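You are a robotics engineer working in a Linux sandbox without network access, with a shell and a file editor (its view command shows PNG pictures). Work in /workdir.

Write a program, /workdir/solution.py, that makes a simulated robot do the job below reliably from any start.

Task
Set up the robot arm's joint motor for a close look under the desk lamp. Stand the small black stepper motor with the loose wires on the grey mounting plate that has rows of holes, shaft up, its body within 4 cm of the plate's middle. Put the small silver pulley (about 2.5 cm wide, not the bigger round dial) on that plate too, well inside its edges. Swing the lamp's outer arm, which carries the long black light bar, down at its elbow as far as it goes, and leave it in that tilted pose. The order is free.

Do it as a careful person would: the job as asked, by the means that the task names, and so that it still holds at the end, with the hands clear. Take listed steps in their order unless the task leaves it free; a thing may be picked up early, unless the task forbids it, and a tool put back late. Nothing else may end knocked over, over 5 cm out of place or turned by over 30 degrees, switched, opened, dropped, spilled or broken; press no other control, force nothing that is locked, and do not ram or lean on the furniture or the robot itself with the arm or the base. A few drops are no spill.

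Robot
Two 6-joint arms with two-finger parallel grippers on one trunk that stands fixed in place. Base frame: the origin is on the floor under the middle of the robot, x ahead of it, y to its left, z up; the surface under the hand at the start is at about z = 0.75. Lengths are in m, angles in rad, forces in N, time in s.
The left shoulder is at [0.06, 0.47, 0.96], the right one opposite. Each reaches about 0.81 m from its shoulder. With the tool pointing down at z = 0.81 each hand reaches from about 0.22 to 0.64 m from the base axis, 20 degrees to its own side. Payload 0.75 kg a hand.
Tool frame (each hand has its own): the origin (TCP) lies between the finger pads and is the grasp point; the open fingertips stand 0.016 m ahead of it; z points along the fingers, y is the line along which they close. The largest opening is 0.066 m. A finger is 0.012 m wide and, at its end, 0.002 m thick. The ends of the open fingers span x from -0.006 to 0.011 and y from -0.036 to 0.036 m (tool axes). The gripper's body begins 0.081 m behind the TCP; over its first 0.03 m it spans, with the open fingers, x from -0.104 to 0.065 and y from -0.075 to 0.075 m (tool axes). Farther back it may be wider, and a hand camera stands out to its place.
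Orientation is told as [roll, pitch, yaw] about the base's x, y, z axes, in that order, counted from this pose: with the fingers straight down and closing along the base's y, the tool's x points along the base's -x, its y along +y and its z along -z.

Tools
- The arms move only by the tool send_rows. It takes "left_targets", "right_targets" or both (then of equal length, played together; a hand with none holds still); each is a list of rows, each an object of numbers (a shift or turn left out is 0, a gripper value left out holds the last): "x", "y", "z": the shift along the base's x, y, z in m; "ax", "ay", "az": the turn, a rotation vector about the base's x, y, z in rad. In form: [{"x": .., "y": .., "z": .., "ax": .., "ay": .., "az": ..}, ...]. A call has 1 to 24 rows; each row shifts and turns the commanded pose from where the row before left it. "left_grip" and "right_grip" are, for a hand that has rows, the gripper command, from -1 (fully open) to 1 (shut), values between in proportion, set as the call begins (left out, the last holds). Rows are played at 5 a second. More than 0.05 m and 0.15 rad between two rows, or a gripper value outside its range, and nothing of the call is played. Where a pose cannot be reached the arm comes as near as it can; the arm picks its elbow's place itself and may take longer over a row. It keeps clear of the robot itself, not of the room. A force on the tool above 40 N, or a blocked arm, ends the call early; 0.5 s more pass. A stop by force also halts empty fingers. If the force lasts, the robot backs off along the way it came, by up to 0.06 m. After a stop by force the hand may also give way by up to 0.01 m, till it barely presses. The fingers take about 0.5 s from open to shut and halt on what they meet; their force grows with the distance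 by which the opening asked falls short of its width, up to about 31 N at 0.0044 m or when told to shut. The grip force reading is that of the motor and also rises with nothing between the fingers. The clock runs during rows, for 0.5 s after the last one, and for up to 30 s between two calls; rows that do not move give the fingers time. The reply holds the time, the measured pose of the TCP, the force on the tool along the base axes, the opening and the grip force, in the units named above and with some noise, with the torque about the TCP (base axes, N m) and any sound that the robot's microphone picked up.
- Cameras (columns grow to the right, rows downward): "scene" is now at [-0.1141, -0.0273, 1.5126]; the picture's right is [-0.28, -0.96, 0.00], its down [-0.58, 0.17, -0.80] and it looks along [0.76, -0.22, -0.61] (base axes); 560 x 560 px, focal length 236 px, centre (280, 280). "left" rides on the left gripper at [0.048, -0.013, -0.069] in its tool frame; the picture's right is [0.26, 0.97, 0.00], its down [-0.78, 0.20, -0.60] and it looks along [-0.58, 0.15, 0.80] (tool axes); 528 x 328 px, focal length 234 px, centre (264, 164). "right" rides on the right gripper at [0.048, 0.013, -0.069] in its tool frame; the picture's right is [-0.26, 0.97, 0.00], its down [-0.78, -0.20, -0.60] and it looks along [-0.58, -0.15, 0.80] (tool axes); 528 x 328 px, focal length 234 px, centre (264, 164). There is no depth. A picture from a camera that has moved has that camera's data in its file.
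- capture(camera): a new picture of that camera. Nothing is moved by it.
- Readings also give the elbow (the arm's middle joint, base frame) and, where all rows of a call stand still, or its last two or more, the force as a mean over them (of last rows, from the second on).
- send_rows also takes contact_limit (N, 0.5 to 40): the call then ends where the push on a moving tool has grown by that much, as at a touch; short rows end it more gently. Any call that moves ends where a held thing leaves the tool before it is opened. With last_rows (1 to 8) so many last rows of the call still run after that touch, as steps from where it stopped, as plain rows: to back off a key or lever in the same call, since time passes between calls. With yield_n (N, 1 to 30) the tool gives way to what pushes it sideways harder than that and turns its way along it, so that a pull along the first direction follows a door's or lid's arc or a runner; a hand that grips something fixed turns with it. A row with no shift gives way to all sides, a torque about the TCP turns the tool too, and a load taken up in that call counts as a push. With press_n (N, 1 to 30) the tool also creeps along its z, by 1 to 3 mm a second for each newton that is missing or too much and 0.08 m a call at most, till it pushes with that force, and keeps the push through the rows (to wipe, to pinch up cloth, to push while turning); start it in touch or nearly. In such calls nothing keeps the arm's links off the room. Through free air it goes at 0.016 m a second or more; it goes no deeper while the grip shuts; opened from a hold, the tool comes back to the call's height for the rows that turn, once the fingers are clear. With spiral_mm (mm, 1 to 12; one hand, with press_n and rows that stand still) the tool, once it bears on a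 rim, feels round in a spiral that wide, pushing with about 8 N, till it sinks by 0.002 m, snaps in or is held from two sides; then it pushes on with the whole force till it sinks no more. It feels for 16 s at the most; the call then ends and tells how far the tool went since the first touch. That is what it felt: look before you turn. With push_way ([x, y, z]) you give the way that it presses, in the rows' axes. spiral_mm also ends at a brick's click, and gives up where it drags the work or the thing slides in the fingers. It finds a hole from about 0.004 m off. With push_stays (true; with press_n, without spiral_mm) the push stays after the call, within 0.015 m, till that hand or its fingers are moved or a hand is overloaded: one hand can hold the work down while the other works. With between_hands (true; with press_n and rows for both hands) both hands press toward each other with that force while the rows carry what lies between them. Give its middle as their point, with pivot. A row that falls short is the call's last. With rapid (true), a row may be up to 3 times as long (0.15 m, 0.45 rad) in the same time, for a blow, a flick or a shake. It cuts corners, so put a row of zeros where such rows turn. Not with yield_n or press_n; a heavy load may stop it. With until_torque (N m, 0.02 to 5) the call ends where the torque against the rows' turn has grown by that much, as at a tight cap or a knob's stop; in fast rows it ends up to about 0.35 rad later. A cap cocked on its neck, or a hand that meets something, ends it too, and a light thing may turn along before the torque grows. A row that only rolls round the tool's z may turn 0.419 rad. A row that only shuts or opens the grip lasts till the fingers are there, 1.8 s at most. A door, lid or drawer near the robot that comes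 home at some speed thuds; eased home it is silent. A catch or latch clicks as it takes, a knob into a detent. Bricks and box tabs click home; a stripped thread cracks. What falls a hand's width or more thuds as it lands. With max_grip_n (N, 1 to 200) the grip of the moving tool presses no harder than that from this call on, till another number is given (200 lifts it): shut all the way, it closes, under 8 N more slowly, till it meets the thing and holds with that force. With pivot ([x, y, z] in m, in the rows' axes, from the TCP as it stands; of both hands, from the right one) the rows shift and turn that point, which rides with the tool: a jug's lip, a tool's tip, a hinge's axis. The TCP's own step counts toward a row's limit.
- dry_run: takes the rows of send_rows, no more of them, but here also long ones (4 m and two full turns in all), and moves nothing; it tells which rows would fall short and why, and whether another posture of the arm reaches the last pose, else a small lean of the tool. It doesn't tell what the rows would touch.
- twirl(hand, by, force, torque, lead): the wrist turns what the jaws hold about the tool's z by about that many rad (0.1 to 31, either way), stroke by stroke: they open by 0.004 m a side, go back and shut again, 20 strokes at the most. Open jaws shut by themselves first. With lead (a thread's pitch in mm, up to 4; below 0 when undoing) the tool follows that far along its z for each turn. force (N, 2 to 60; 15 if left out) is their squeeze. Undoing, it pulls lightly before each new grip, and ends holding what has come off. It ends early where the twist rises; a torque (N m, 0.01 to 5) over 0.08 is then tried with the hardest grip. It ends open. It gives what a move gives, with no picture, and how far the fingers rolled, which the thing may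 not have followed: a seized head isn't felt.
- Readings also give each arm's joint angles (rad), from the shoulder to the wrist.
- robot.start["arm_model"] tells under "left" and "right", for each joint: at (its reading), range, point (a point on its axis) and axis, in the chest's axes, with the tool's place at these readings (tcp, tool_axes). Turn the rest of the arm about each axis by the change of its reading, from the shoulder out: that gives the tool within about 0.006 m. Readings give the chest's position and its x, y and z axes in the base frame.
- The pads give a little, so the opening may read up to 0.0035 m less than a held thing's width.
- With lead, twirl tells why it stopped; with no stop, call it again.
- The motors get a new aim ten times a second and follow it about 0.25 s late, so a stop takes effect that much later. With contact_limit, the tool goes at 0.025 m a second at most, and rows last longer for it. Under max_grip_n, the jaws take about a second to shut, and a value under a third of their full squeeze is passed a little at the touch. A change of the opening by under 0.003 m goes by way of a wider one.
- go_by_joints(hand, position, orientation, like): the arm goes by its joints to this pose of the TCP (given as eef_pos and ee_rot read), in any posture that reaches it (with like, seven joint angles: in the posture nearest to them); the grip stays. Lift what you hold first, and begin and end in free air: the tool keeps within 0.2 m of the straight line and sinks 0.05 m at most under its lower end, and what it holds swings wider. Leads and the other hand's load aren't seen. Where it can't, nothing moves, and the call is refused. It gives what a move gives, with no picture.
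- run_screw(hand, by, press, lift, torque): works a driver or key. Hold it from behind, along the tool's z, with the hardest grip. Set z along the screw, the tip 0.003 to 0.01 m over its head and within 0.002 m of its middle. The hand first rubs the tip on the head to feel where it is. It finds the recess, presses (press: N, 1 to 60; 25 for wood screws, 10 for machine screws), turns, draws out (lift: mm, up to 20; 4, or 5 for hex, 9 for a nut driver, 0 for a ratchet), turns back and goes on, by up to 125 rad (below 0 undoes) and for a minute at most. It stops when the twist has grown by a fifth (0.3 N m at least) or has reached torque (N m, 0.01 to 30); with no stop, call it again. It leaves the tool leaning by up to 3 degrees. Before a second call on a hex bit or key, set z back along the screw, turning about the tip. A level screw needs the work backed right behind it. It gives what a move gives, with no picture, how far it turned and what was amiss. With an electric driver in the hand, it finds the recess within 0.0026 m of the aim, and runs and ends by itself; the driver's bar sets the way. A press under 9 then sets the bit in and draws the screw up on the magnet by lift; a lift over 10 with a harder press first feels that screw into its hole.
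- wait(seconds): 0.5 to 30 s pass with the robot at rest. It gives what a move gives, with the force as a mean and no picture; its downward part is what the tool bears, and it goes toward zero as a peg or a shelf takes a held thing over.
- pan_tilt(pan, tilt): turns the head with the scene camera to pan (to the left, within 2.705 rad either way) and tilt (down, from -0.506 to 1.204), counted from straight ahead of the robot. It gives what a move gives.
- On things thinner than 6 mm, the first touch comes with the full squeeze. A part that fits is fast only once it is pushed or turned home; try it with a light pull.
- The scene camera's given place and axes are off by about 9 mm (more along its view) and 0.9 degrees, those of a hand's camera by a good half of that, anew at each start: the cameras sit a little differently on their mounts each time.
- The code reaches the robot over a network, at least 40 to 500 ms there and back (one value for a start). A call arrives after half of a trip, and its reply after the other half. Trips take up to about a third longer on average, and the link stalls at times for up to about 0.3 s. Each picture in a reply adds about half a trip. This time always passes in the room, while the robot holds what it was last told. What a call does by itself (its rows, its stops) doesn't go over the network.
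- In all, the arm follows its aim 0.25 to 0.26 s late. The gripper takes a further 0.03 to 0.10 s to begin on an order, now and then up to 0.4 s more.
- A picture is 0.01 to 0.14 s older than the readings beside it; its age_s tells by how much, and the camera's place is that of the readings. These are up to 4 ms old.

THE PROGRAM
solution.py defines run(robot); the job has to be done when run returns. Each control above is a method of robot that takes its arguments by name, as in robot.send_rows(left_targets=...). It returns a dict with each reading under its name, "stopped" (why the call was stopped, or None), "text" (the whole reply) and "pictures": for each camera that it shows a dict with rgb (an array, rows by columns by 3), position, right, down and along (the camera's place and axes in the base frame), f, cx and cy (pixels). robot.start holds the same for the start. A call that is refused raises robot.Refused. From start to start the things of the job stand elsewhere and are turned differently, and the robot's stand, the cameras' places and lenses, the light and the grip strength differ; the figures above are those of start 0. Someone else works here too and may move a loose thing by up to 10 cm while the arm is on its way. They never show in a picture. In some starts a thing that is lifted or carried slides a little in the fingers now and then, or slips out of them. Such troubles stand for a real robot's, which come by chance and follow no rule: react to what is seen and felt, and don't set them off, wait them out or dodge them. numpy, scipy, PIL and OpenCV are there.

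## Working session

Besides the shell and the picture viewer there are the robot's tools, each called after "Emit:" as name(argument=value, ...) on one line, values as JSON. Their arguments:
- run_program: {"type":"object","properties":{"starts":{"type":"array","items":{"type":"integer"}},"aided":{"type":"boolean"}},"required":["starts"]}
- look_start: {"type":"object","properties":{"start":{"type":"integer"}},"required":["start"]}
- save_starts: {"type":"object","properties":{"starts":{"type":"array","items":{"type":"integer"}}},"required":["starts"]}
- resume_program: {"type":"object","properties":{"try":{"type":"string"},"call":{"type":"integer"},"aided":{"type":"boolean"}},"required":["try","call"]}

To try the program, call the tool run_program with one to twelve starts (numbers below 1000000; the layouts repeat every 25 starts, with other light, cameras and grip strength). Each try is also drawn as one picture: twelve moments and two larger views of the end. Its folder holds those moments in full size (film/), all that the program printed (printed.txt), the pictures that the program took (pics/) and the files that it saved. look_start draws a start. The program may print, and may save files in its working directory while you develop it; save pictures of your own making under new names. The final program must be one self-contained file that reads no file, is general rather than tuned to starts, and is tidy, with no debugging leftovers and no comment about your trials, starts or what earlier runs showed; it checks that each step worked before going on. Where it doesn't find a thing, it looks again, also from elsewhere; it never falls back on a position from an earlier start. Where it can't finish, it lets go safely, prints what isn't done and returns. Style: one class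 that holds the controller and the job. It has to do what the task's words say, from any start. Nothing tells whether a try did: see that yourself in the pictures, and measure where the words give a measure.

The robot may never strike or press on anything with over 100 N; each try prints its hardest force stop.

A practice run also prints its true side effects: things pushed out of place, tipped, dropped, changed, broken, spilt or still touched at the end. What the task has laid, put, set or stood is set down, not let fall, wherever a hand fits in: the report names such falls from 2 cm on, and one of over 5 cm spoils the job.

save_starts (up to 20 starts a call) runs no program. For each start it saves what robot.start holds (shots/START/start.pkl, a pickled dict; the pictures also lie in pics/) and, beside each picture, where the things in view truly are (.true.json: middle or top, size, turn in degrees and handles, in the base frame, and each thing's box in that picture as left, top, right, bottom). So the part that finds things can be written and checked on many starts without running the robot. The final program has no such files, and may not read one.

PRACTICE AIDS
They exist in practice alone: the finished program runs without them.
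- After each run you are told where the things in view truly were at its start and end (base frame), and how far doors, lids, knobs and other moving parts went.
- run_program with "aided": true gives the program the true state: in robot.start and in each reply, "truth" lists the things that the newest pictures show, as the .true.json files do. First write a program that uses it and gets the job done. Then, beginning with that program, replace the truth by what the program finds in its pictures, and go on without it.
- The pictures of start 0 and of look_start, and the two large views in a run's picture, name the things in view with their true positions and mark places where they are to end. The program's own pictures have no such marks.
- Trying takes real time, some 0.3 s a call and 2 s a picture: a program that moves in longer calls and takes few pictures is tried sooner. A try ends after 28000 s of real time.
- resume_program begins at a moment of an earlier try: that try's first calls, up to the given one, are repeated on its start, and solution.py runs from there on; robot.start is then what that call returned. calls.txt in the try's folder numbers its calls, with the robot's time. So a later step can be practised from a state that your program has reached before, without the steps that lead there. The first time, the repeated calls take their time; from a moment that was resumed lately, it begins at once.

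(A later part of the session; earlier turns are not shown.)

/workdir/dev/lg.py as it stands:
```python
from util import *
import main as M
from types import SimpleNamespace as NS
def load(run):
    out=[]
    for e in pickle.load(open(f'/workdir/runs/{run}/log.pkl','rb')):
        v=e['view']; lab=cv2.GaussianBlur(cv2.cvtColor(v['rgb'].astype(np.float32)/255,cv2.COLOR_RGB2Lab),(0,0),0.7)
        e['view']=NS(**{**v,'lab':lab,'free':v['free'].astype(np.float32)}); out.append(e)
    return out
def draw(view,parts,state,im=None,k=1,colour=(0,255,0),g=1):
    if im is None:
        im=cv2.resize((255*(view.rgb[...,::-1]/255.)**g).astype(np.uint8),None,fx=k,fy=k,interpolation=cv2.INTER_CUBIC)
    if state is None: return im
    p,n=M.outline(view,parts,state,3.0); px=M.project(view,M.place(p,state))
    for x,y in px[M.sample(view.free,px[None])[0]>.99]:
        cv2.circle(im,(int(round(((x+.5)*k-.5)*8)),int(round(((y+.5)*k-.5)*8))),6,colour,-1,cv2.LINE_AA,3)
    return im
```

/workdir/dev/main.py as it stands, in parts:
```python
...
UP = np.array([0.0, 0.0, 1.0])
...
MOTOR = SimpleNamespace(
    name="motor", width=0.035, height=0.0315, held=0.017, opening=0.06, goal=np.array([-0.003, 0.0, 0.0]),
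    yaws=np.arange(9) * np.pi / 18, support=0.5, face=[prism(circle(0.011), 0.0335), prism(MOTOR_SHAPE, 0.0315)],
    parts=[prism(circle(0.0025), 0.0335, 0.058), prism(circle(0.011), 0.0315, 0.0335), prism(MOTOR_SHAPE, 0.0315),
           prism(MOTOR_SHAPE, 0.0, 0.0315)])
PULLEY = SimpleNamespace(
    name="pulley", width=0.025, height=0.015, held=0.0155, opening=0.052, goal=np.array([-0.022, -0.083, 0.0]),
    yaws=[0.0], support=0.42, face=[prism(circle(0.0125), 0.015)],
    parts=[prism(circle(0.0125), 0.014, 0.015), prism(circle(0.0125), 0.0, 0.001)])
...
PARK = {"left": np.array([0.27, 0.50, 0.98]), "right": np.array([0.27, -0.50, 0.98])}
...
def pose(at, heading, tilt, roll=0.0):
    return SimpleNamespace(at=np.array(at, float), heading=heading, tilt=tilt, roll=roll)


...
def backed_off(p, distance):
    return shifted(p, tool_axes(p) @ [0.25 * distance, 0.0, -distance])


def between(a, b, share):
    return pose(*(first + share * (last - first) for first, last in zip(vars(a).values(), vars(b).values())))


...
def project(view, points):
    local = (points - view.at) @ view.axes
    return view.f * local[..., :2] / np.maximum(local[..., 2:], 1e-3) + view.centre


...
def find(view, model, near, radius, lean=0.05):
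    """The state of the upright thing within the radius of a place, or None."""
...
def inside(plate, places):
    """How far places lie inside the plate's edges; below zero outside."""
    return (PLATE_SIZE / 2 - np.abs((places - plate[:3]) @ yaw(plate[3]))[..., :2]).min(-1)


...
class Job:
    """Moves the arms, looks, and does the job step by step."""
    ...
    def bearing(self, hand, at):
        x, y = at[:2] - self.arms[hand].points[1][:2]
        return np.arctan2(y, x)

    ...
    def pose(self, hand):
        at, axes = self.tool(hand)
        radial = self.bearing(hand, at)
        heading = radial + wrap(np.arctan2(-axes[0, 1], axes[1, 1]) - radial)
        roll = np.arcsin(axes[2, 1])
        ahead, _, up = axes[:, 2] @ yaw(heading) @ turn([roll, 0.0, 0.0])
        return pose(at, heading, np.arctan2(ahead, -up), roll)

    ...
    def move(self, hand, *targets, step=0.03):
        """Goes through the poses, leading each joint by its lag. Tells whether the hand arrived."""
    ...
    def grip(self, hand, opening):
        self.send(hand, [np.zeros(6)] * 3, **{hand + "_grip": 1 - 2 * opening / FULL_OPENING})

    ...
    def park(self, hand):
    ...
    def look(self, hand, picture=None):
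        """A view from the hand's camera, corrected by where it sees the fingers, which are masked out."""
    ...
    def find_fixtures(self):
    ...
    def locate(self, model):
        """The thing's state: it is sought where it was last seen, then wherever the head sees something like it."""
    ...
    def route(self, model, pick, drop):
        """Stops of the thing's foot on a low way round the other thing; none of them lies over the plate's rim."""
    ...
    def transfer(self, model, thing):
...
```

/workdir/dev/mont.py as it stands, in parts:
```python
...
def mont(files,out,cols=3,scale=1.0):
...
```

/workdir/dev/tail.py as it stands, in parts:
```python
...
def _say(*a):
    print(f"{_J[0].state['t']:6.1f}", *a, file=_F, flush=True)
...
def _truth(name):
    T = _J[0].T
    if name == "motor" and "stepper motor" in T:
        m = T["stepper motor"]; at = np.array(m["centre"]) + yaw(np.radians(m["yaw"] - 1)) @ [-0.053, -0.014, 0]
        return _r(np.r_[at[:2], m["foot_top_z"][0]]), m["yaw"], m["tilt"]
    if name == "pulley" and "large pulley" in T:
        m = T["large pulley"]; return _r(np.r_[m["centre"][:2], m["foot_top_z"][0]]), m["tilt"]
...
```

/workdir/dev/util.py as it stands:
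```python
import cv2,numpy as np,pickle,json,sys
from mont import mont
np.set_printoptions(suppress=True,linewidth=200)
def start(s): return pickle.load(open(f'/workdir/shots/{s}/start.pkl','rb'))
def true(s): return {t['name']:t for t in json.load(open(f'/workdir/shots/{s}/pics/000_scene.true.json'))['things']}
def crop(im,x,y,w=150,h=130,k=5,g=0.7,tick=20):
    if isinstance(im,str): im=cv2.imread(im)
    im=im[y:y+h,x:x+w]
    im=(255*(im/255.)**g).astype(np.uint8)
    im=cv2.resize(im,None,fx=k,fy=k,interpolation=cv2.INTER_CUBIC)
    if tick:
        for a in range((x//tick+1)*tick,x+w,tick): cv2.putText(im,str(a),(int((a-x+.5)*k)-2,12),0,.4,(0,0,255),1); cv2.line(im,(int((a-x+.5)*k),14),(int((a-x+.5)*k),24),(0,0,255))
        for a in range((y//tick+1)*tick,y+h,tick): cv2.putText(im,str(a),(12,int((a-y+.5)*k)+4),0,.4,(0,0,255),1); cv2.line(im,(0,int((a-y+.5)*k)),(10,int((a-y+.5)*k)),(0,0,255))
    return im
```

```bash
cd /workdir; awk '$1>160 && $1<300' runs/017_start17/dbg.txt | cut -c1-170; awk '$1>70 && $1<125' runs/017_start8/dbg.txt | cut -c1-170
```

```text
 162.1 move r [407, 24, 780] h1.05 t0.45 e[-2, 0, 0] F[-11.7, -18.2, 4.0] o0.0596 
 162.1   find motor near [415, 39, 740] -> [415, 39, 741, 1080, -50, 11] sup 0.76 true ([415, 43, 750], 58.0, 0)
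 164.7 move r [411, 31, 772] h1.08 t0.45 e[2, 0, 0] F[-13.5, -16.4, 3.9] o0.0596 
 164.7   find motor near [415, 39, 741] -> [415, 39, 741, 1047, -53, 7] sup 0.77 true ([415, 43, 750], 58.0, 0)
 167.5 move r [413, 35, 767] h1.05 t0.45 e[-1, 1, -1] F[-11.9, -16.6, 4.8] o0.0596 
 167.5   find motor near [415, 39, 741] -> [416, 39, 742, 1032, -55, 3] sup 0.79 true ([415, 43, 750], 58.0, 0)
 167.5 approach miss [-1, -2, -1]
 170.7 grip ('right', 0.0) 0.0343
 172.3 move r [413, 37, 801] h1.06 t0.45 e[0, -2, -4] F[-0.3, 0.3, -8.5] o0.0357 
 172.3   find motor near [416, 36, 771] -> None sup 0.3 true ([412, 39, 750], 53.0, 2)
 172.3   find motor near [416, 36, 761] -> None sup 0.36 true ([412, 39, 750], 53.0, 2)
 172.3 carry DROPPED
 175.7 move r [412, 34, 792] h1.05 t0.44 e[3, 3, 8] F[0.6, 2.3, 6.7] o0.0037 
 181.2 feel True [416, 37, 800] [0.2, -0.1] Fz 9.0 -> [417, 39, 800]
 183.2 grip ('right', 0.06) 0.0603
 185.6 move r [391, -9, 860] h1.05 t0.46 e[0, -1, -2] F[11.1, 15.6, -5.2] o0.0603 
 189.8 move r [270, -500, 980] h0.00 t0.00 e[-2, 0, 11] F[1.3, 0.7, -9.5] o0.0603 
 194.1 move l [392, 60, 900] h-0.89 t0.00 e[3, 2, -6] F[-14.8, 18.1, -2.8] o0.0606 
 194.1   find motor near [412, 34, 750] -> [424, 41, 743, 842, -11, -66] sup 0.63 true ([418, 43, 750], 52.0, 0)
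 203.6 move l [270, 500, 980] h0.00 t0.00 e[0, -3, 8] F[8.2, 0.0, -1.1] o0.0606 
 203.6 plan motor right [424, 41, 743] h0.84 t0.45 -> [619, -208, 766] h0.49 t0.45 held 0.017 dry 0 
 205.8 grip ('right', 0.06) 0.0603
 210.4 move r [386, -2, 833] h0.84 t0.45 e[1, 3, -13] F[-8.1, -15.5, 2.0] o0.0603 
 210.4   find motor near [424, 41, 743] -> [422, 37, 739, 921, -30, -38] sup 0.68 true ([418, 43, 750], 52.0, 0)
 213.3 move r [405, 15, 793] h0.92 t0.45 e[1, -2, 1] F[-11.3, -14.7, 4.5] o0.0603 
 213.3   find motor near [422, 37, 739] -> [419, 38, 740, 934, -55, 1] sup 0.68 true ([418, 43, 750], 52.0, 0)
 216.1 move r [409, 25, 780] h0.93 t0.45 e[-3, -1, -1] F[-10.0, -16.7, 4.8] o0.0603 
 216.1   find motor near [419, 38, 740] -> [419, 39, 741, 987, -43, 14] sup 0.75 true ([418, 43, 750], 52.0, 0)
 219.0 move r [414, 32, 773] h0.99 t0.45 e[1, 0, 0] F[-12.6, -16.9, 4.0] o0.0603 
 219.0   find motor near [419, 39, 741] -> [418, 39, 741, 931, -53, 3] sup 0.78 true ([418, 43, 750], 52.0, 0)
 221.7 move r [416, 36, 767] h0.93 t0.45 e[-1, 2, 0] F[-11.5, -18.9, 4.0] o0.0603 
 221.7   find motor near [418, 39, 741] -> [420, 40, 742, 962, -45, 9] sup 0.77 true ([418, 43, 750], 52.0, 0)
 221.7 approach miss [0, -3, 0]
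 224.8 grip ('right', 0.0) 0.0345
 226.4 move r [415, 38, 802] h0.93 t0.45 e[-1, -1, -4] F[1.4, 1.7, -7.7] o0.0357 
 226.4   find motor near [418, 39, 772] -> None sup 0.28 true ([413, 44, 750], 51.0, 2)
 226.4   find motor near [418, 39, 762] -> None sup 0.38 true ([413, 44, 750], 51.0, 2)
 226.4 carry DROPPED
 229.7 move r [414, 38, 793] h0.93 t0.44 e[1, 3, 7] F[-7.5, -8.0, 5.8] o0.0037 
 235.1 feel True [416, 40, 800] [0.4, 0.2] Fz 9.4 -> [418, 44, 800]
 237.0 grip ('right', 0.06) 0.0601
 239.3 move r [387, 0, 859] h0.93 t0.46 e[0, -2, -1] F[10.8, 16.0, -4.9] o0.0601 
 243.7 move r [270, -500, 980] h0.00 t0.00 e[-1, 0, 10] F[2.2, 1.6, -11.1] o0.0601 
 248.0 move l [394, 63, 900] h-0.88 t0.00 e[1, 0, -9] F[-15.0, 19.0, -3.1] o0.0606 
 248.0   find motor near [414, 38, 750] -> [425, 47, 743, 724, -16, -50] sup 0.63 true ([418, 49, 750], 45.0, 0)
 257.5 move l [270, 500, 980] h0.00 t0.00 e[0, 0, 9] F[13.0, 1.4, 2.4] o0.0606 
 257.5 plan motor right [425, 47, 743] h0.72 t0.45 -> [619, -208, 766] h0.49 t0.45 held 0.017 dry 0 
 259.7 grip ('right', 0.06) 0.0601
 264.5 move r [382, 9, 833] h0.72 t0.45 e[-2, 0, -14] F[-8.9, -15.4, 2.9] o0.0601 
 264.5   find motor near [425, 47, 743] -> [425, 43, 740, 800, -39, -48] sup 0.67 true ([418, 49, 750], 45.0, 0)
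 267.7 move r [406, 23, 794] h0.80 t0.45 e[3, 1, 1] F[-12.2, -15.9, 3.9] o0.0601 
 267.7   find motor near [425, 43, 740] -> [421, 44, 741, 822, -53, -6] sup 0.67 true ([418, 49, 750], 45.0, 0)
 270.4 move r [410, 32, 781] h0.82 t0.45 e[0, 3, 1] F[-11.6, -17.9, 3.6] o0.0601 
 270.4   find motor near [421, 44, 741] -> [421, 44, 742, 812, -55, -3] sup 0.75 true ([418, 49, 750], 45.0, 0)
 272.9 move r [415, 37, 773] h0.81 t0.45 e[-2, -2, -1] F[-12.3, -19.1, 3.9] o0.0601 
 272.9   find motor near [421, 44, 742] -> [421, 44, 742, 811, -54, -6] sup 0.81 true ([418, 49, 750], 45.0, 0)
 275.7 move r [418, 41, 768] h0.81 t0.45 e[2, -1, 1] F[-12.9, -18.4, 3.9] o0.0601 
 275.7   find motor near [421, 44, 742] -> [421, 44, 743, 808, -56, -4] sup 0.76 true ([418, 49, 750], 45.0, 0)
 275.7 approach miss [1, 2, 0]
 278.9 grip ('right', 0.0) 0.0343
 280.5 move r [420, 41, 803] h0.80 t0.45 e[0, 0, -5] F[14.4, 21.0, -8.8] o0.0343 
 280.5   find motor near [422, 45, 771] -> [424, 42, 771, 782, -41, 6] sup 0.78 true ([421, 47, 779], 45.0, 1)
 284.1 move r [467, -20, 803] h0.72 t0.45 e[-3, -1, -3] F[15.6, 18.7, -8.7] o0.0343 
 284.1   find motor near [468, -20, 774] -> [469, -20, 774, 703, -45, 8] sup 0.81 true ([465, -16, 782], 40.0, 1)
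 288.7 move r [565, -146, 803] h0.57 t0.45 e[-2, 0, 0] F[-6.7, -2.8, 1.3] o0.0343 
 288.7   find motor near [567, -145, 777] -> [567, -145, 777, 541, -47, 10] sup 0.74 true ([566, -145, 785], 31.0, 1)
 292.3 move r [614, -208, 803] h0.49 t0.45 e[0, 0, 2] F[-18.7, -8.2, 2.6] o0.0343 
 292.3   find motor near [619, -209, 779] -> [619, -208, 779, 467, -38, 12] sup 0.77 true ([617, -209, 786], 26.0, 1)
 292.3 carry foot [7, -2, 26]
 294.9 move r [614, -209, 799] h0.49 t0.45 e[2, 1, 1] F[-4.6, -1.8, 3.4] o0.0343 
 296.3 move r [616, -207, 795] h0.49 t0.46 e[0, -1, -1] F[-12.5, -5.2, 2.2] o0.0343 
  71.6 move l [290, 112, 773] h-1.17 t0.00 e[1, 0, 0] F[-8.1, 9.9, 6.0] o0.0598 
  71.6   find motor near [290, 112, 746] -> [288, 114, 747, 400, -10, 8] sup 0.67 true ([291, 118, 750], -66.0, 0)
  71.6 approach miss [2, -2, 0]
  74.1 grip ('left', 0.0) 0.0345
  75.5 move l [292, 111, 807] h-1.17 t0.00 e[-2, 2, -3] F[-0.6, 2.5, -11.2] o0.0345 
  75.5   find motor near [286, 116, 778] -> [290, 115, 777, 410, -24, -13] sup 0.71 true ([292, 121, 779], -65.0, 1)
  80.7 move l [350, 76, 809] h-0.10 t0.00 e[-1, 0, 2] F[-10.6, 13.4, 2.6] o0.0038 
  80.7 carry DROPPED
  81.8 move l [349, 76, 805] h-0.10 t-0.00 e[2, -1, 4] F[-6.6, 9.9, 9.0] o0.0038 
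  86.1 feel True [351, 75, 810] [0.2, 0.1] Fz 16.1 -> [355, 72, 809]
  87.8 grip ('left', 0.06) 0.0603
  89.8 move l [335, 75, 886] h-0.09 t0.01 e[-3, -1, 0] F[-0.7, 1.1, -9.0] o0.0603 
  92.1 move l [330, 102, 900] h-0.94 t0.00 e[4, 1, 1] F[11.8, -15.4, -2.6] o0.0603 
  92.1   find motor near [349, 76, 750] -> [357, 67, 748, 778, -29, -35] sup 0.64 true ([358, 78, 750], -45.0, 0)
  92.1 plan motor left [357, 67, 748] h-0.79 t0.00 -> [410, 40, 750] h0.97 t0.00 held 0.017 dry 0 
  98.0 grip ('left', 0.06) 0.0603
  99.2 move l [343, 82, 855] h-0.79 t0.00 e[0, -1, 1] F[-8.9, 13.8, 1.2] o0.0603 
  99.2   find motor near [357, 67, 748] -> [356, 70, 748, 775, -4, -9] sup 0.59 true ([358, 78, 750], -45.0, 0)
 101.6 move l [350, 77, 810] h-0.80 t0.00 e[4, -1, 4] F[0.0, -0.4, 4.9] o0.0603 
 101.6   find motor near [356, 70, 748] -> [357, 71, 746, 772, -31, -19] sup 0.65 true ([358, 78, 750], -45.0, 0)
 103.7 move l [354, 74, 791] h-0.80 t0.00 e[-2, 4, -3] F[-9.3, 12.5, 4.3] o0.0603 
 103.7   find motor near [357, 71, 746] -> [356, 71, 746, 773, -31, -26] sup 0.7 true ([358, 78, 750], -45.0, 0)
 105.7 move l [355, 73, 780] h-0.80 t0.00 e[0, 0, -1] F[-10.8, 12.7, 4.3] o0.0603 
 105.7   find motor near [356, 71, 746] -> [356, 72, 746, 776, -27, -19] sup 0.7 true ([358, 78, 750], -45.0, 0)
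 107.6 move l [356, 72, 773] h-0.79 t0.00 e[0, 0, 0] F[-10.3, 13.2, 4.9] o0.0603 
 107.6   find motor near [356, 72, 746] -> [355, 73, 746, 775, -18, -7] sup 0.7 true ([358, 78, 750], -45.0, 0)
 107.6 approach miss [1, 0, 0]
 109.9 grip ('left', 0.0) 0.0346
 111.3 move l [357, 72, 807] h-0.79 t0.00 e[0, 2, -1] F[-1.7, 1.2, -8.0] o0.0354 
 111.3   find motor near [356, 75, 779] -> None sup 0.39 true ([358, 75, 750], -46.0, 0)
 111.3   find motor near [356, 75, 769] -> None sup 0.48 true ([358, 75, 750], -46.0, 0)
 111.3 carry DROPPED
 113.9 move l [358, 74, 801] h-0.79 t-0.01 e[2, -3, 6] F[6.0, -8.2, 12.3] o0.0039 
 118.2 feel True [360, 71, 807] [0.6, 0.7] Fz 15.9 -> [361, 70, 806]
 120.3 grip ('left', 0.06) 0.0604
 122.3 move l [346, 86, 885] h-0.79 t0.02 e[-3, 0, -4] F[11.4, -13.7, -4.3] o0.0604 
 123.4 move l [338, 100, 900] h-0.93 t0.00 e[2, -1, 2] F[10.6, -15.8, -3.1] o0.0604 
 123.4   find motor near [358, 74, 750] -> [363, 65, 748, 764, -25, -29] sup 0.64 true ([364, 74, 750], -45.0, 0)
 123.4 plan motor left [363, 65, 748] h-0.81 t0.00 -> [410, 40, 750] h0.97 t0.00 held 0.017 dry 0 
```

```bash
cd /workdir/dev; cat > rim2.py <<'EOF'

# practice: let things fall at the rim, to see how they come to lie
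_carry, _N = Job.carry, {"motor": 0, "pulley": 0}
def _carry2(self, hand, model, foot, route, may):
    if inside(self.plate, route[-1].at) < 0 or _N[model.name]:
        return _carry(self, hand, model, foot, route, may)
    rng = np.random.default_rng(int(self.robot.start["pictures"]["scene"]["rgb"].sum()) + len(model.name))
    T = [t for t in self.robot.start["truth"] if t["name"] == "mounting plate"][0]["top"]; true = np.r_[T, 0, 0, 0]
    want = rng.uniform(-0.018, -0.002) if model is MOTOR else rng.uniform(-0.011, 0.0)
    p = min((between(route[0], route[-1], k / 200) for k in range(201)), key=lambda p: abs(inside(true, p.at) - want))
    if _carry(self, hand, model, foot, [route[0], p], may) is None: return None
    _N[model.name] += 1
    self.grip(hand, model.width + 0.004); self.grip(hand, 0.0); self.look(hand); _say("RELEASED", want, _truth(model.name))
    return None
Job.carry = _carry2
EOF
cat > rim3.py <<'EOF'
def _work(self):
    for hand in PARK:
        self.look(hand, self.robot.start["pictures"][hand])
    self.find_fixtures()
    for model in (PULLEY, MOTOR):
        for _ in range(5):
            if not _N[model.name]:
                self.transfer(model, self.locate(model))
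        near = self.places[model.name]
        for aside, distance in ((0.0, 0.13), (0.7, 0.16), (-0.7, 0.16)):
            p = backed_off(pose(near + 0.02 * UP, self.bearing("right", near) + aside, 0.0), distance)
            if self.move("right", p, step=0.035):
                find(self.look("right"), model, near, 0.13)
                _LOG[-1]["tipped"] = dict(self.T["stepper motor" if model is MOTOR else "large pulley"]); _LOG[-1]["plate"] = self.plate.copy()
        _say("TIPPED", _LOG[-1]["tipped"])
        self.park("right")
Job.work = _work
EOF
cat main.py tail.py rim2.py rim3.py > ../solution.py; python -m py_compile ../solution.py
```

```text
(no output)
```

Emit:
run_program(starts=[30,55,19,44,69,24], aided=true)

```text
start 30: the program crashed; ended at 97 s after 65 calls; force stops 0; side effects: large pulley was let fall 3 cm into its place; picture: runs/018_start30/film.png
truly, at the start (base frame, m): stepper motor middle [0.326, 0.137, 0.766], turned 73.0 degrees; mounting plate top [0.626, -0.097, 0.766], turned -90.0 degrees; large pulley middle [0.345, -0.177, 0.757], turned -114.0 degrees; lamp head middle [0.559, -0.298, 1.253], turned to -25.0 degrees (shut -25.0, open 25.0); bolt middle [0.3, -0.62, 0.759], turned -10.0 degrees; nut middle [0.375, -0.615, 0.754], turned -90.0 degrees; steel parts dish middle [0.36, 0.66, 0.771], turned -90.0 degrees; bolt middle [0.29, -0.655, 0.759], turned 7.0 degrees
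truly, at the end (base frame, m): stepper motor middle [0.474, 0.054, 0.766], turned 86.0 degrees; mounting plate top [0.626, -0.097, 0.766], turned -90.0 degrees; large pulley middle [0.503, -0.179, 0.757], turned -127.0 degrees; lamp head middle [0.559, -0.298, 1.253], turned to -25.0 degrees (shut -25.0, open 25.0); motor shaft middle [0.483, -0.001, 0.793], turned to -22.9 degrees (shut 0.0, open 360.0); mounting plate middle [0.626, -0.097, 0.758], turned -90.0 degrees; steel parts dish middle [0.36, 0.66, 0.771], turned -90.0 degrees; space key middle [0.771, -0.048, 0.781], slid to -0.0 (shut 0.0, open 0.004); right alt key middle [0.772, -0.12, 0.78], slid to -0.0 (shut 0.0, open 0.004); system key middle [0.772, -0.144, 0.78], slid to -0.0 (shut 0.0, open 0.004); menu key middle [0.772, -0.168, 0.78], slid to -0.0 (shut 0.0, open 0.004); letter n key middle [0.79, -0.065, 0.782], slid to -0.0 (shut 0.0, open 0.004); letter m key middle [0.791, -0.084, 0.782], slid to -0.0 (shut 0.0, open 0.004); letter b key middle [0.79, -0.046, 0.782], slid to -0.0 (shut 0.0, open 0.004); comma key middle [0.791, -0.103, 0.782], slid to -0.0 (shut 0.0, open 0.004); function key middle [0.771, 0.047, 0.78], slid to -0.0 (shut 0.0, open 0.004)
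truly, parts that move: lamp head turns from -25 (shut) to 25 (open) degrees: -25 at the start, -25 to -25 on the way, -25 at the end; kitchen scale tare button slides from 0 (shut) to 2 (open) mm: -0 at the start, -0 to -0 on the way, -0 at the end; test disc turns from 0 (shut) to 360 (open) degrees: -0 at the start, -0 to -0 on the way, -0 at the end; system key slides from 0 (shut) to 4 (open) mm: -0 at the start, -0 to -0 on the way, -0 at the end; right alt key slides from 0 (shut) to 4 (open) mm: -0 at the start, -0 to -0 on the way, -0 at the end; right arrow key slides from 0 (shut) to 4 (open) mm: -0 at the start, -0 to -0 on the way, -0 at the end; down arrow key slides from 0 (shut) to 4 (open) mm: -0 at the start, -0 to -0 on the way, -0 at the end; space key slides from 0 (shut) to 4 (open) mm: -0 at the start, -0 to -0 on the way, -0 at the end
Traceback (most recent call last):
  File "solution.py", line 975, in run
    job.run()
    ~~~~~~~^^
  File "solution.py", line 890, in run
    self.work()
    ~~~~~~~~~^^
  File "solution.py", line 1010, in _work
    _say("TIPPED", _LOG[-1]["tipped"])
                   ~~~~~~~~^^^^^^^^^^
KeyError: 'tipped'

start 55: the program crashed; ended at 141 s after 93 calls; force stops 0; side effects: pulley large tipped; picture: runs/018_start55/film.png
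truly, at the start (base frame, m): stepper motor middle [0.326, 0.137, 0.766], turned 73.0 degrees; mounting plate top [0.626, -0.097, 0.766], turned -90.0 degrees; large pulley middle [0.345, -0.177, 0.757], turned -114.0 degrees; lamp head middle [0.559, -0.298, 1.253], turned to -25.0 degrees (shut -25.0, open 25.0); bolt middle [0.3, -0.62, 0.759], turned -10.0 degrees; nut middle [0.375, -0.615, 0.754], turned -90.0 degrees; steel parts dish middle [0.36, 0.66, 0.771], turned -90.0 degrees; bolt middle [0.29, -0.655, 0.759], turned 7.0 degrees
truly, at the end (base frame, m): stepper motor middle [0.526, 0.009, 0.785], turned 51.0 degrees; mounting plate top [0.626, -0.097, 0.766], turned -90.0 degrees; large pulley middle [0.487, -0.198, 0.757], turned -56.0 degrees; lamp head middle [0.559, -0.298, 1.253], turned to -25.0 degrees (shut -25.0, open 25.0); motor shaft middle [0.491, -0.04, 0.798], turned to 0.0 degrees (shut 0.0, open 360.0); mounting plate middle [0.626, -0.097, 0.758], turned -90.0 degrees; steel parts dish middle [0.36, 0.66, 0.771], turned -90.0 degrees; space key middle [0.771, -0.048, 0.781], slid to -0.0 (shut 0.0, open 0.004); right alt key middle [0.772, -0.12, 0.78], slid to -0.0 (shut 0.0, open 0.004); system key middle [0.772, -0.144, 0.78], slid to -0.0 (shut 0.0, open 0.004); menu key middle [0.772, -0.168, 0.78], slid to -0.0 (shut 0.0, open 0.004); alt key middle [0.771, 0.023, 0.78], slid to -0.0 (shut 0.0, open 0.004); letter m key middle [0.791, -0.084, 0.782], slid to -0.0 (shut 0.0, open 0.004); letter n key middle [0.79, -0.065, 0.782], slid to -0.0 (shut 0.0, open 0.004); comma key middle [0.791, -0.103, 0.782], slid to -0.0 (shut 0.0, open 0.004); right ctrl key middle [0.772, -0.191, 0.78], slid to -0.0 (shut 0.0, open 0.004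)
truly, parts that move: lamp head turns from -25 (shut) to 25 (open) degrees: -25 at the start, -25 to -25 on the way, -25 at the end; kitchen scale tare button slides from 0 (shut) to 2 (open) mm: -0 at the start, -0 to -0 on the way, -0 at the end; test disc turns from 0 (shut) to 360 (open) degrees: -0 at the start, -0 to -0 on the way, -0 at the end; system key slides from 0 (shut) to 4 (open) mm: -0 at the start, -0 to -0 on the way, -0 at the end; right arrow key slides from 0 (shut) to 4 (open) mm: -0 at the start, -0 to -0 on the way, -0 at the end; right alt key slides from 0 (shut) to 4 (open) mm: -0 at the start, -0 to -0 on the way, -0 at the end; down arrow key slides from 0 (shut) to 4 (open) mm: -0 at the start, -0 to -0 on the way, -0 at the end; right shift key slides from 0 (shut) to 4 (open) mm: -0 at the start, -0 to -0 on the way, -0 at the end
Traceback (most recent call last):
  File "solution.py", line 975, in run
    job.run()
    ~~~~~~~^^
  File "solution.py", line 890, in run
    self.work()
    ~~~~~~~~~^^
  File "solution.py", line 1010, in _work
    _say("TIPPED", _LOG[-1]["tipped"])
                   ~~~~~~~~^^^^^^^^^^
KeyError: 'tipped'

start 19: the program crashed; ended at 135 s after 102 calls; force stops 0; side effects: pulley large tipped; large pulley was let fall 3 cm into its place; picture: runs/018_start19/film.png
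truly, at the start (base frame, m): stepper motor middle [0.428, 0.082, 0.766], turned 110.0 degrees; mounting plate top [0.626, -0.097, 0.766], turned -90.0 degrees; large pulley middle [0.477, -0.221, 0.757], turned 157.0 degrees; lamp head middle [0.559, -0.298, 1.253], turned to -25.0 degrees (shut -25.0, open 25.0); bolt middle [0.3, -0.62, 0.759], turned -10.0 degrees; nut middle [0.375, -0.615, 0.754], turned -90.0 degrees; bolt middle [0.29, -0.655, 0.759], turned 7.0 degrees; steel parts dish middle [0.36, 0.66, 0.771], turned -90.0 degrees; nut middle [0.385, -0.645, 0.754], turned -70.0 degrees
truly, at the end (base frame, m): stepper motor middle [0.484, 0.057, 0.766], turned 65.0 degrees; mounting plate top [0.626, -0.097, 0.766], turned -90.0 degrees; large pulley middle [0.512, -0.194, 0.763], turned -86.0 degrees; lamp head middle [0.559, -0.298, 1.253], turned to -25.0 degrees (shut -25.0, open 25.0); motor shaft middle [0.473, 0.003, 0.793], turned to -7.3 degrees (shut 0.0, open 360.0); mounting plate middle [0.626, -0.097, 0.758], turned -90.0 degrees; steel parts dish middle [0.36, 0.66, 0.771], turned -90.0 degrees; space key middle [0.771, -0.048, 0.781], slid to -0.0 (shut 0.0, open 0.004); right alt key middle [0.772, -0.12, 0.78], slid to -0.0 (shut 0.0, open 0.004); alt key middle [0.771, 0.023, 0.78], slid to -0.0 (shut 0.0, open 0.004); system key middle [0.772, -0.144, 0.78], slid to -0.0 (shut 0.0, open 0.004); function key middle [0.771, 0.047, 0.78], slid to -0.0 (shut 0.0, open 0.004); letter b key middle [0.79, -0.046, 0.782], slid to -0.0 (shut 0.0, open 0.004); letter n key middle [0.79, -0.065, 0.782], slid to -0.0 (shut 0.0, open 0.004); letter v key middle [0.79, -0.027, 0.782], slid to -0.0 (shut 0.0, open 0.004); letter m key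 middle [0.791, -0.084, 0.782], slid to -0.0 (shut 0.0, open 0.004)
truly, parts that move: lamp head turns from -25 (shut) to 25 (open) degrees: -25 at the start, -25 to -25 on the way, -25 at the end; kitchen scale tare button slides from 0 (shut) to 2 (open) mm: -0 at the start, -0 to -0 on the way, -0 at the end; test disc turns from 0 (shut) to 360 (open) degrees: -0 at the start, -0 to -0 on the way, -0 at the end; right alt key slides from 0 (shut) to 4 (open) mm: -0 at the start, -0 to -0 on the way, -0 at the end; comma key slides from 0 (shut) to 4 (open) mm: -0 at the start, -0 to -0 on the way, -0 at the end; space key slides from 0 (shut) to 4 (open) mm: -0 at the start, -0 to -0 on the way, -0 at the end; letter m key slides from 0 (shut) to 4 (open) mm: -0 at the start, -0 to -0 on the way, -0 at the end; letter n key slides from 0 (shut) to 4 (open) mm: -0 at the start, -0 to -0 on the way, -0 at the end
Traceback (most recent call last):
  File "solution.py", line 975, in run
    job.run()
    ~~~~~~~^^
  File "solution.py", line 890, in run
    self.work()
    ~~~~~~~~~^^
  File "solution.py", line 1010, in _work
    _say("TIPPED", _LOG[-1]["tipped"])
                   ~~~~~~~~^^^^^^^^^^
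KeyError: 'tipped'

start 44: the program crashed; ended at 126 s after 96 calls; force stops 0; side effects: pulley large tipped; picture: runs/018_start44/film.png
truly, at the start (base frame, m): stepper motor middle [0.428, 0.082, 0.766], turned 110.0 degrees; mounting plate top [0.626, -0.097, 0.766], turned -90.0 degrees; large pulley middle [0.477, -0.221, 0.757], turned 157.0 degrees; lamp head middle [0.559, -0.298, 1.253], turned to -25.0 degrees (shut -25.0, open 25.0); bolt middle [0.3, -0.62, 0.759], turned -10.0 degrees; nut middle [0.375, -0.615, 0.754], turned -90.0 degrees; bolt middle [0.29, -0.655, 0.759], turned 7.0 degrees; steel parts dish middle [0.36, 0.66, 0.771], turned -90.0 degrees; nut middle [0.385, -0.645, 0.754], turned -70.0 degrees
truly, at the end (base frame, m): stepper motor middle [0.504, 0.048, 0.766], turned 53.0 degrees; mounting plate top [0.626, -0.097, 0.766], turned -90.0 degrees; large pulley middle [0.5, -0.2, 0.763], turned 90.0 degrees; lamp head middle [0.559, -0.298, 1.253], turned to -25.0 degrees (shut -25.0, open 25.0); motor shaft middle [0.482, -0.003, 0.793], turned to 3.3 degrees (shut 0.0, open 360.0); mounting plate middle [0.626, -0.097, 0.758], turned -90.0 degrees; space key middle [0.771, -0.048, 0.781], slid to -0.0 (shut 0.0, open 0.004); right alt key middle [0.772, -0.12, 0.78], slid to -0.0 (shut 0.0, open 0.004); alt key middle [0.771, 0.023, 0.78], slid to -0.0 (shut 0.0, open 0.004); system key middle [0.772, -0.144, 0.78], slid to -0.0 (shut 0.0, open 0.004); function key middle [0.771, 0.047, 0.78], slid to -0.0 (shut 0.0, open 0.004); letter b key middle [0.79, -0.046, 0.782], slid to -0.0 (shut 0.0, open 0.004); letter n key middle [0.79, -0.065, 0.782], slid to -0.0 (shut 0.0, open 0.004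); letter v key middle [0.79, -0.027, 0.782], slid to -0.0 (shut 0.0, open 0.004); letter m key middle [0.791, -0.084, 0.782], slid to -0.0 (shut 0.0, open 0.004); menu key middle [0.772, -0.168, 0.78], slid to -0.0 (shut 0.0, open 0.004)
truly, parts that move: lamp head turns from -25 (shut) to 25 (open) degrees: -25 at the start, -25 to -25 on the way, -25 at the end; kitchen scale tare button slides from 0 (shut) to 2 (open) mm: -0 at the start, -0 to -0 on the way, -0 at the end; test disc turns from 0 (shut) to 360 (open) degrees: -0 at the start, -0 to -0 on the way, -0 at the end; right shift key slides from 0 (shut) to 4 (open) mm: -0 at the start, -0 to -0 on the way, -0 at the end; upper door latch turns from 0 (shut) to 90 (open) degrees: 0 at the start, 0 to 0 on the way, 0 at the end; space key slides from 0 (shut) to 4 (open) mm: -0 at the start, -0 to -0 on the way, -0 at the end; letter j key slides from 0 (shut) to 4 (open) mm: -0 at the start, -0 to -0 on the way, -0 at the end; letter y key slides from 0 (shut) to 4 (open) mm: -0 at the start, -0 to -0 on the way, -0 at the end
Traceback (most recent call last):
  File "solution.py", line 975, in run
    job.run()
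    ~~~~~~~^^
  File "solution.py", line 890, in run
    self.work()
    ~~~~~~~~~^^
  File "solution.py", line 1010, in _work
    _say("TIPPED", _LOG[-1]["tipped"])
                   ~~~~~~~~^^^^^^^^^^
KeyError: 'tipped'

start 69: the program crashed; ended at 139 s after 98 calls; force stops 0; side effects: pulley large tipped; picture: runs/018_start69/film.png
truly, at the start (base frame, m): stepper motor middle [0.428, 0.082, 0.766], turned 110.0 degrees; mounting plate top [0.626, -0.097, 0.766], turned -90.0 degrees; large pulley middle [0.477, -0.221, 0.757], turned 157.0 degrees; lamp head middle [0.559, -0.298, 1.253], turned to -25.0 degrees (shut -25.0, open 25.0); bolt middle [0.3, -0.62, 0.759], turned -10.0 degrees; nut middle [0.375, -0.615, 0.754], turned -90.0 degrees; bolt middle [0.29, -0.655, 0.759], turned 7.0 degrees; steel parts dish middle [0.36, 0.66, 0.771], turned -90.0 degrees; nut middle [0.385, -0.645, 0.754], turned -70.0 degrees
truly, at the end (base frame, m): stepper motor middle [0.544, 0.005, 0.795], turned 26.0 degrees; mounting plate top [0.626, -0.097, 0.766], turned -90.0 degrees; large pulley middle [0.512, -0.204, 0.763], turned 90.0 degrees; lamp head middle [0.559, -0.298, 1.253], turned to -25.0 degrees (shut -25.0, open 25.0); motor shaft middle [0.492, -0.028, 0.798], turned to 0.0 degrees (shut 0.0, open 360.0); mounting plate middle [0.626, -0.097, 0.758], turned -90.0 degrees; steel parts dish middle [0.36, 0.66, 0.771], turned -90.0 degrees; space key middle [0.771, -0.048, 0.781], slid to -0.0 (shut 0.0, open 0.004); right alt key middle [0.772, -0.12, 0.78], slid to -0.0 (shut 0.0, open 0.004); system key middle [0.772, -0.144, 0.78], slid to -0.0 (shut 0.0, open 0.004); alt key middle [0.771, 0.023, 0.78],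 slid to -0.0 (shut 0.0, open 0.004); letter n key middle [0.79, -0.065, 0.782], slid to -0.0 (shut 0.0, open 0.004); menu key middle [0.772, -0.168, 0.78], slid to -0.0 (shut 0.0, open 0.004); letter b key middle [0.79, -0.046, 0.782], slid to -0.0 (shut 0.0, open 0.004); letter m key middle [0.791, -0.084, 0.782], slid to -0.0 (shut 0.0, open 0.004); function key middle [0.771, 0.047, 0.78], slid to -0.0 (shut 0.0, open 0.004)
truly, parts that move: lamp head turns from -25 (shut) to 25 (open) degrees: -25 at the start, -25 to -25 on the way, -25 at the end; kitchen scale tare button slides from 0 (shut) to 2 (open) mm: -0 at the start, -0 to -0 on the way, -0 at the end; test disc turns from 0 (shut) to 360 (open) degrees: -0 at the start, -0 to -0 on the way, -0 at the end; upper door latch turns from 0 (shut) to 90 (open) degrees: 0 at the start, 0 to 0 on the way, 0 at the end; space key slides from 0 (shut) to 4 (open) mm: -0 at the start, -0 to -0 on the way, -0 at the end; left arrow key slides from 0 (shut) to 4 (open) mm: -0 at the start, -0 to -0 on the way, -0 at the end; down arrow key slides from 0 (shut) to 4 (open) mm: -0 at the start, -0 to -0 on the way, -0 at the end; right arrow key slides from 0 (shut) to 4 (open) mm: -0 at the start, -0 to -0 on the way, -0 at the end
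Traceback (most recent call last):
  File "solution.py", line 975, in run
    job.run()
    ~~~~~~~^^
  File "solution.py", line 890, in run
    self.work()
    ~~~~~~~~~^^
  File "solution.py", line 1010, in _work
    _say("TIPPED", _LOG[-1]["tipped"])
                   ~~~~~~~~^^^^^^^^^^
KeyError: 'tipped'

start 24: the program crashed; ended at 140 s after 103 calls; force stops 0; side effects: large pulley was let fall 3 cm into its place; picture: runs/018_start24/film.png
truly, at the start (base frame, m): stepper motor middle [0.324, 0.057, 0.766], turned -6.0 degrees; mounting plate top [0.626, -0.097, 0.766], turned -90.0 degrees; large pulley middle [0.405, -0.29, 0.757], turned -142.0 degrees; lamp head middle [0.559, -0.298, 1.253], turned to -25.0 degrees (shut -25.0, open 25.0); bolt middle [0.3, -0.62, 0.759], turned -10.0 degrees; nut middle [0.375, -0.615, 0.754], turned -90.0 degrees; steel parts dish middle [0.36, 0.66, 0.771], turned -90.0 degrees; bolt middle [0.29, -0.655, 0.759], turned 7.0 degrees; nut middle [0.385, -0.645, 0.754], turned -70.0 degrees
truly, at the end (base frame, m): stepper motor middle [0.505, 0.032, 0.766], turned 53.0 degrees; mounting plate top [0.626, -0.097, 0.766], turned -90.0 degrees; large pulley middle [0.509, -0.202, 0.757], turned -130.0 degrees; lamp head middle [0.559, -0.298, 1.253], turned to -25.0 degrees (shut -25.0, open 25.0); motor shaft middle [0.482, -0.019, 0.793], turned to -17.7 degrees (shut 0.0, open 360.0); mounting plate middle [0.626, -0.097, 0.758], turned -90.0 degrees; steel parts dish middle [0.36, 0.66, 0.771], turned -90.0 degrees; space key middle [0.771, -0.048, 0.781], slid to -0.0 (shut 0.0, open 0.004); right alt key middle [0.772, -0.12, 0.78], slid to -0.0 (shut 0.0, open 0.004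); system key middle [0.772, -0.144, 0.78], slid to -0.0 (shut 0.0, open 0.004); alt key middle [0.771, 0.023, 0.78], slid to -0.0 (shut 0.0, open 0.004); menu key middle [0.772, -0.168, 0.78], slid to -0.0 (shut 0.0, open 0.004); letter n key middle [0.79, -0.065, 0.782], slid to -0.0 (shut 0.0, open 0.004); function key middle [0.771, 0.047, 0.78], slid to -0.0 (shut 0.0, open 0.004); letter b key middle [0.79, -0.046, 0.782], slid to -0.0 (shut 0.0, open 0.004); letter m key middle [0.791, -0.084, 0.782], slid to -0.0 (shut 0.0, open 0.004)
truly, parts that move: lamp head turns from -25 (shut) to 25 (open) degrees: -25 at the start, -25 to -25 on the way, -25 at the end; kitchen scale tare button slides from 0 (shut) to 2 (open) mm: -0 at the start, -0 to -0 on the way, -0 at the end; test disc turns from 0 (shut) to 360 (open) degrees: -0 at the start, -0 to -0 on the way, -0 at the end; upper door latch turns from 0 (shut) to 90 (open) degrees: 0 at the start, 0 to 0 on the way, 0 at the end; right arrow key slides from 0 (shut) to 4 (open) mm: -0 at the start, -0 to -0 on the way, -0 at the end; down arrow key slides from 0 (shut) to 4 (open) mm: -0 at the start, -0 to -0 on the way, -0 at the end; left arrow key slides from 0 (shut) to 4 (open) mm: -0 at the start, -0 to -0 on the way, -0 at the end; right ctrl key slides from 0 (shut) to 4 (open) mm: -0 at the start, -0 to -0 on the way, -0 at the end
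Traceback (most recent call last):
  File "solution.py", line 975, in run
    job.run()
    ~~~~~~~^^
  File "solution.py", line 890, in run
    self.work()
    ~~~~~~~~~^^
  File "solution.py", line 1010, in _work
    _say("TIPPED", _LOG[-1]["tipped"])
                   ~~~~~~~~^^^^^^^^^^
KeyError: 'tipped'
```

```bash
cd /workdir/dev; grep -E "RELEASED|TIPPED" ../runs/018_*/dbg.txt | cut -c1-260; python -c "
from lg import *
ims=[]
for s in (55,19,44,69):
    L=load(f'018_start{s}')
    for e in L:
        if 'tipped' in e:
            c=M.project(e['view'],np.array(e['tipped']['centre'])).astype(int)
            ims.append(crop(e['view'].rgb[...,::-1].copy(),max(c[0]-40,0),max(c[1]-35,0),80,70,4,1,0))
mont(ims,'/workdir/v/a.png',4 if len(ims)<=8 else 6,0.8 if len(ims)>8 else 1)
"
```

```text
../runs/018_start19/dbg.txt:  31.7 RELEASED -0.0021620140509039897 ([512, -194, 747], 90)
../runs/018_start19/dbg.txt:  42.4 TIPPED {'name': 'large pulley', 'centre': [0.512, -0.194, 0.763], 'size': [0.025, 0.025, 0.015], 'yaw': -86.0, 'tilt': 90, 'foot_top_z': [0.747, 0.779]}
../runs/018_start19/dbg.txt: 131.0 RELEASED -0.01553874719725398 ([487, -11, 750], 66.0, 0)
../runs/018_start19/dbg.txt:    _say("TIPPED", _LOG[-1]["tipped"])
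../runs/018_start24/dbg.txt:  31.1 RELEASED -0.010262647307889382 ([509, -202, 750], 0)
../runs/018_start24/dbg.txt:  41.5 TIPPED {'name': 'large pulley', 'centre': [0.509, -0.202, 0.757], 'size': [0.025, 0.025, 0.015], 'yaw': -130.0, 'tilt': 0, 'foot_top_z': [0.75, 0.765]}
../runs/018_start24/dbg.txt: 136.7 RELEASED -0.012915294508141946 ([483, -18, 750], 53.0, 0)
../runs/018_start24/dbg.txt:    _say("TIPPED", _LOG[-1]["tipped"])
../runs/018_start30/dbg.txt:  34.7 RELEASED -0.005973409998226466 ([503, -179, 750], 0)
../runs/018_start30/dbg.txt:  46.1 TIPPED {'name': 'large pulley', 'centre': [0.503, -0.179, 0.757], 'size': [0.025, 0.025, 0.015], 'yaw': -127.0, 'tilt': 0, 'foot_top_z': [0.75, 0.765]}
../runs/018_start30/dbg.txt:  92.7 RELEASED -0.01613944394289505 ([489, -5, 750], 87.0, 0)
../runs/018_start30/dbg.txt:    _say("TIPPED", _LOG[-1]["tipped"])
../runs/018_start44/dbg.txt:  30.0 RELEASED -0.0020450700659617824 ([500, -200, 746], 90)
../runs/018_start44/dbg.txt:  40.4 TIPPED {'name': 'large pulley', 'centre': [0.5, -0.2, 0.763], 'size': [0.025, 0.025, 0.015], 'yaw': 90.0, 'tilt': 90, 'foot_top_z': [0.746, 0.779]}
../runs/018_start44/dbg.txt: 122.7 RELEASED -0.00848410288158739 ([495, -5, 750], 56.0, 0)
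../runs/018_start44/dbg.txt:    _say("TIPPED", _LOG[-1]["tipped"])
../runs/018_start55/dbg.txt:  32.1 RELEASED -0.008154267725209366 ([487, -198, 750], 180)
../runs/018_start55/dbg.txt:  42.5 TIPPED {'name': 'large pulley', 'centre': [0.487, -0.198, 0.757], 'size': [0.025, 0.025, 0.015], 'yaw': -56.0, 'tilt': 180, 'foot_top_z': [0.75, 0.765]}
../runs/018_start55/dbg.txt: 137.5 RELEASED -0.014732794210770547 ([503, -41, 739], 51.0, 25)
../runs/018_start55/dbg.txt:    _say("TIPPED", _LOG[-1]["tipped"])
../runs/018_start69/dbg.txt:  32.1 RELEASED -0.002030575196679558 ([512, -204, 747], 90)
../runs/018_start69/dbg.txt:  43.7 TIPPED {'name': 'large pulley', 'centre': [0.512, -0.204, 0.763], 'size': [0.025, 0.025, 0.015], 'yaw': 90.0, 'tilt': 90, 'foot_top_z': [0.747, 0.779]}
../runs/018_start69/dbg.txt: 135.3 RELEASED -0.002129544921957688 ([502, -30, 742], 26.0, 28)
../runs/018_start69/dbg.txt:    _say("TIPPED", _LOG[-1]["tipped"])
```

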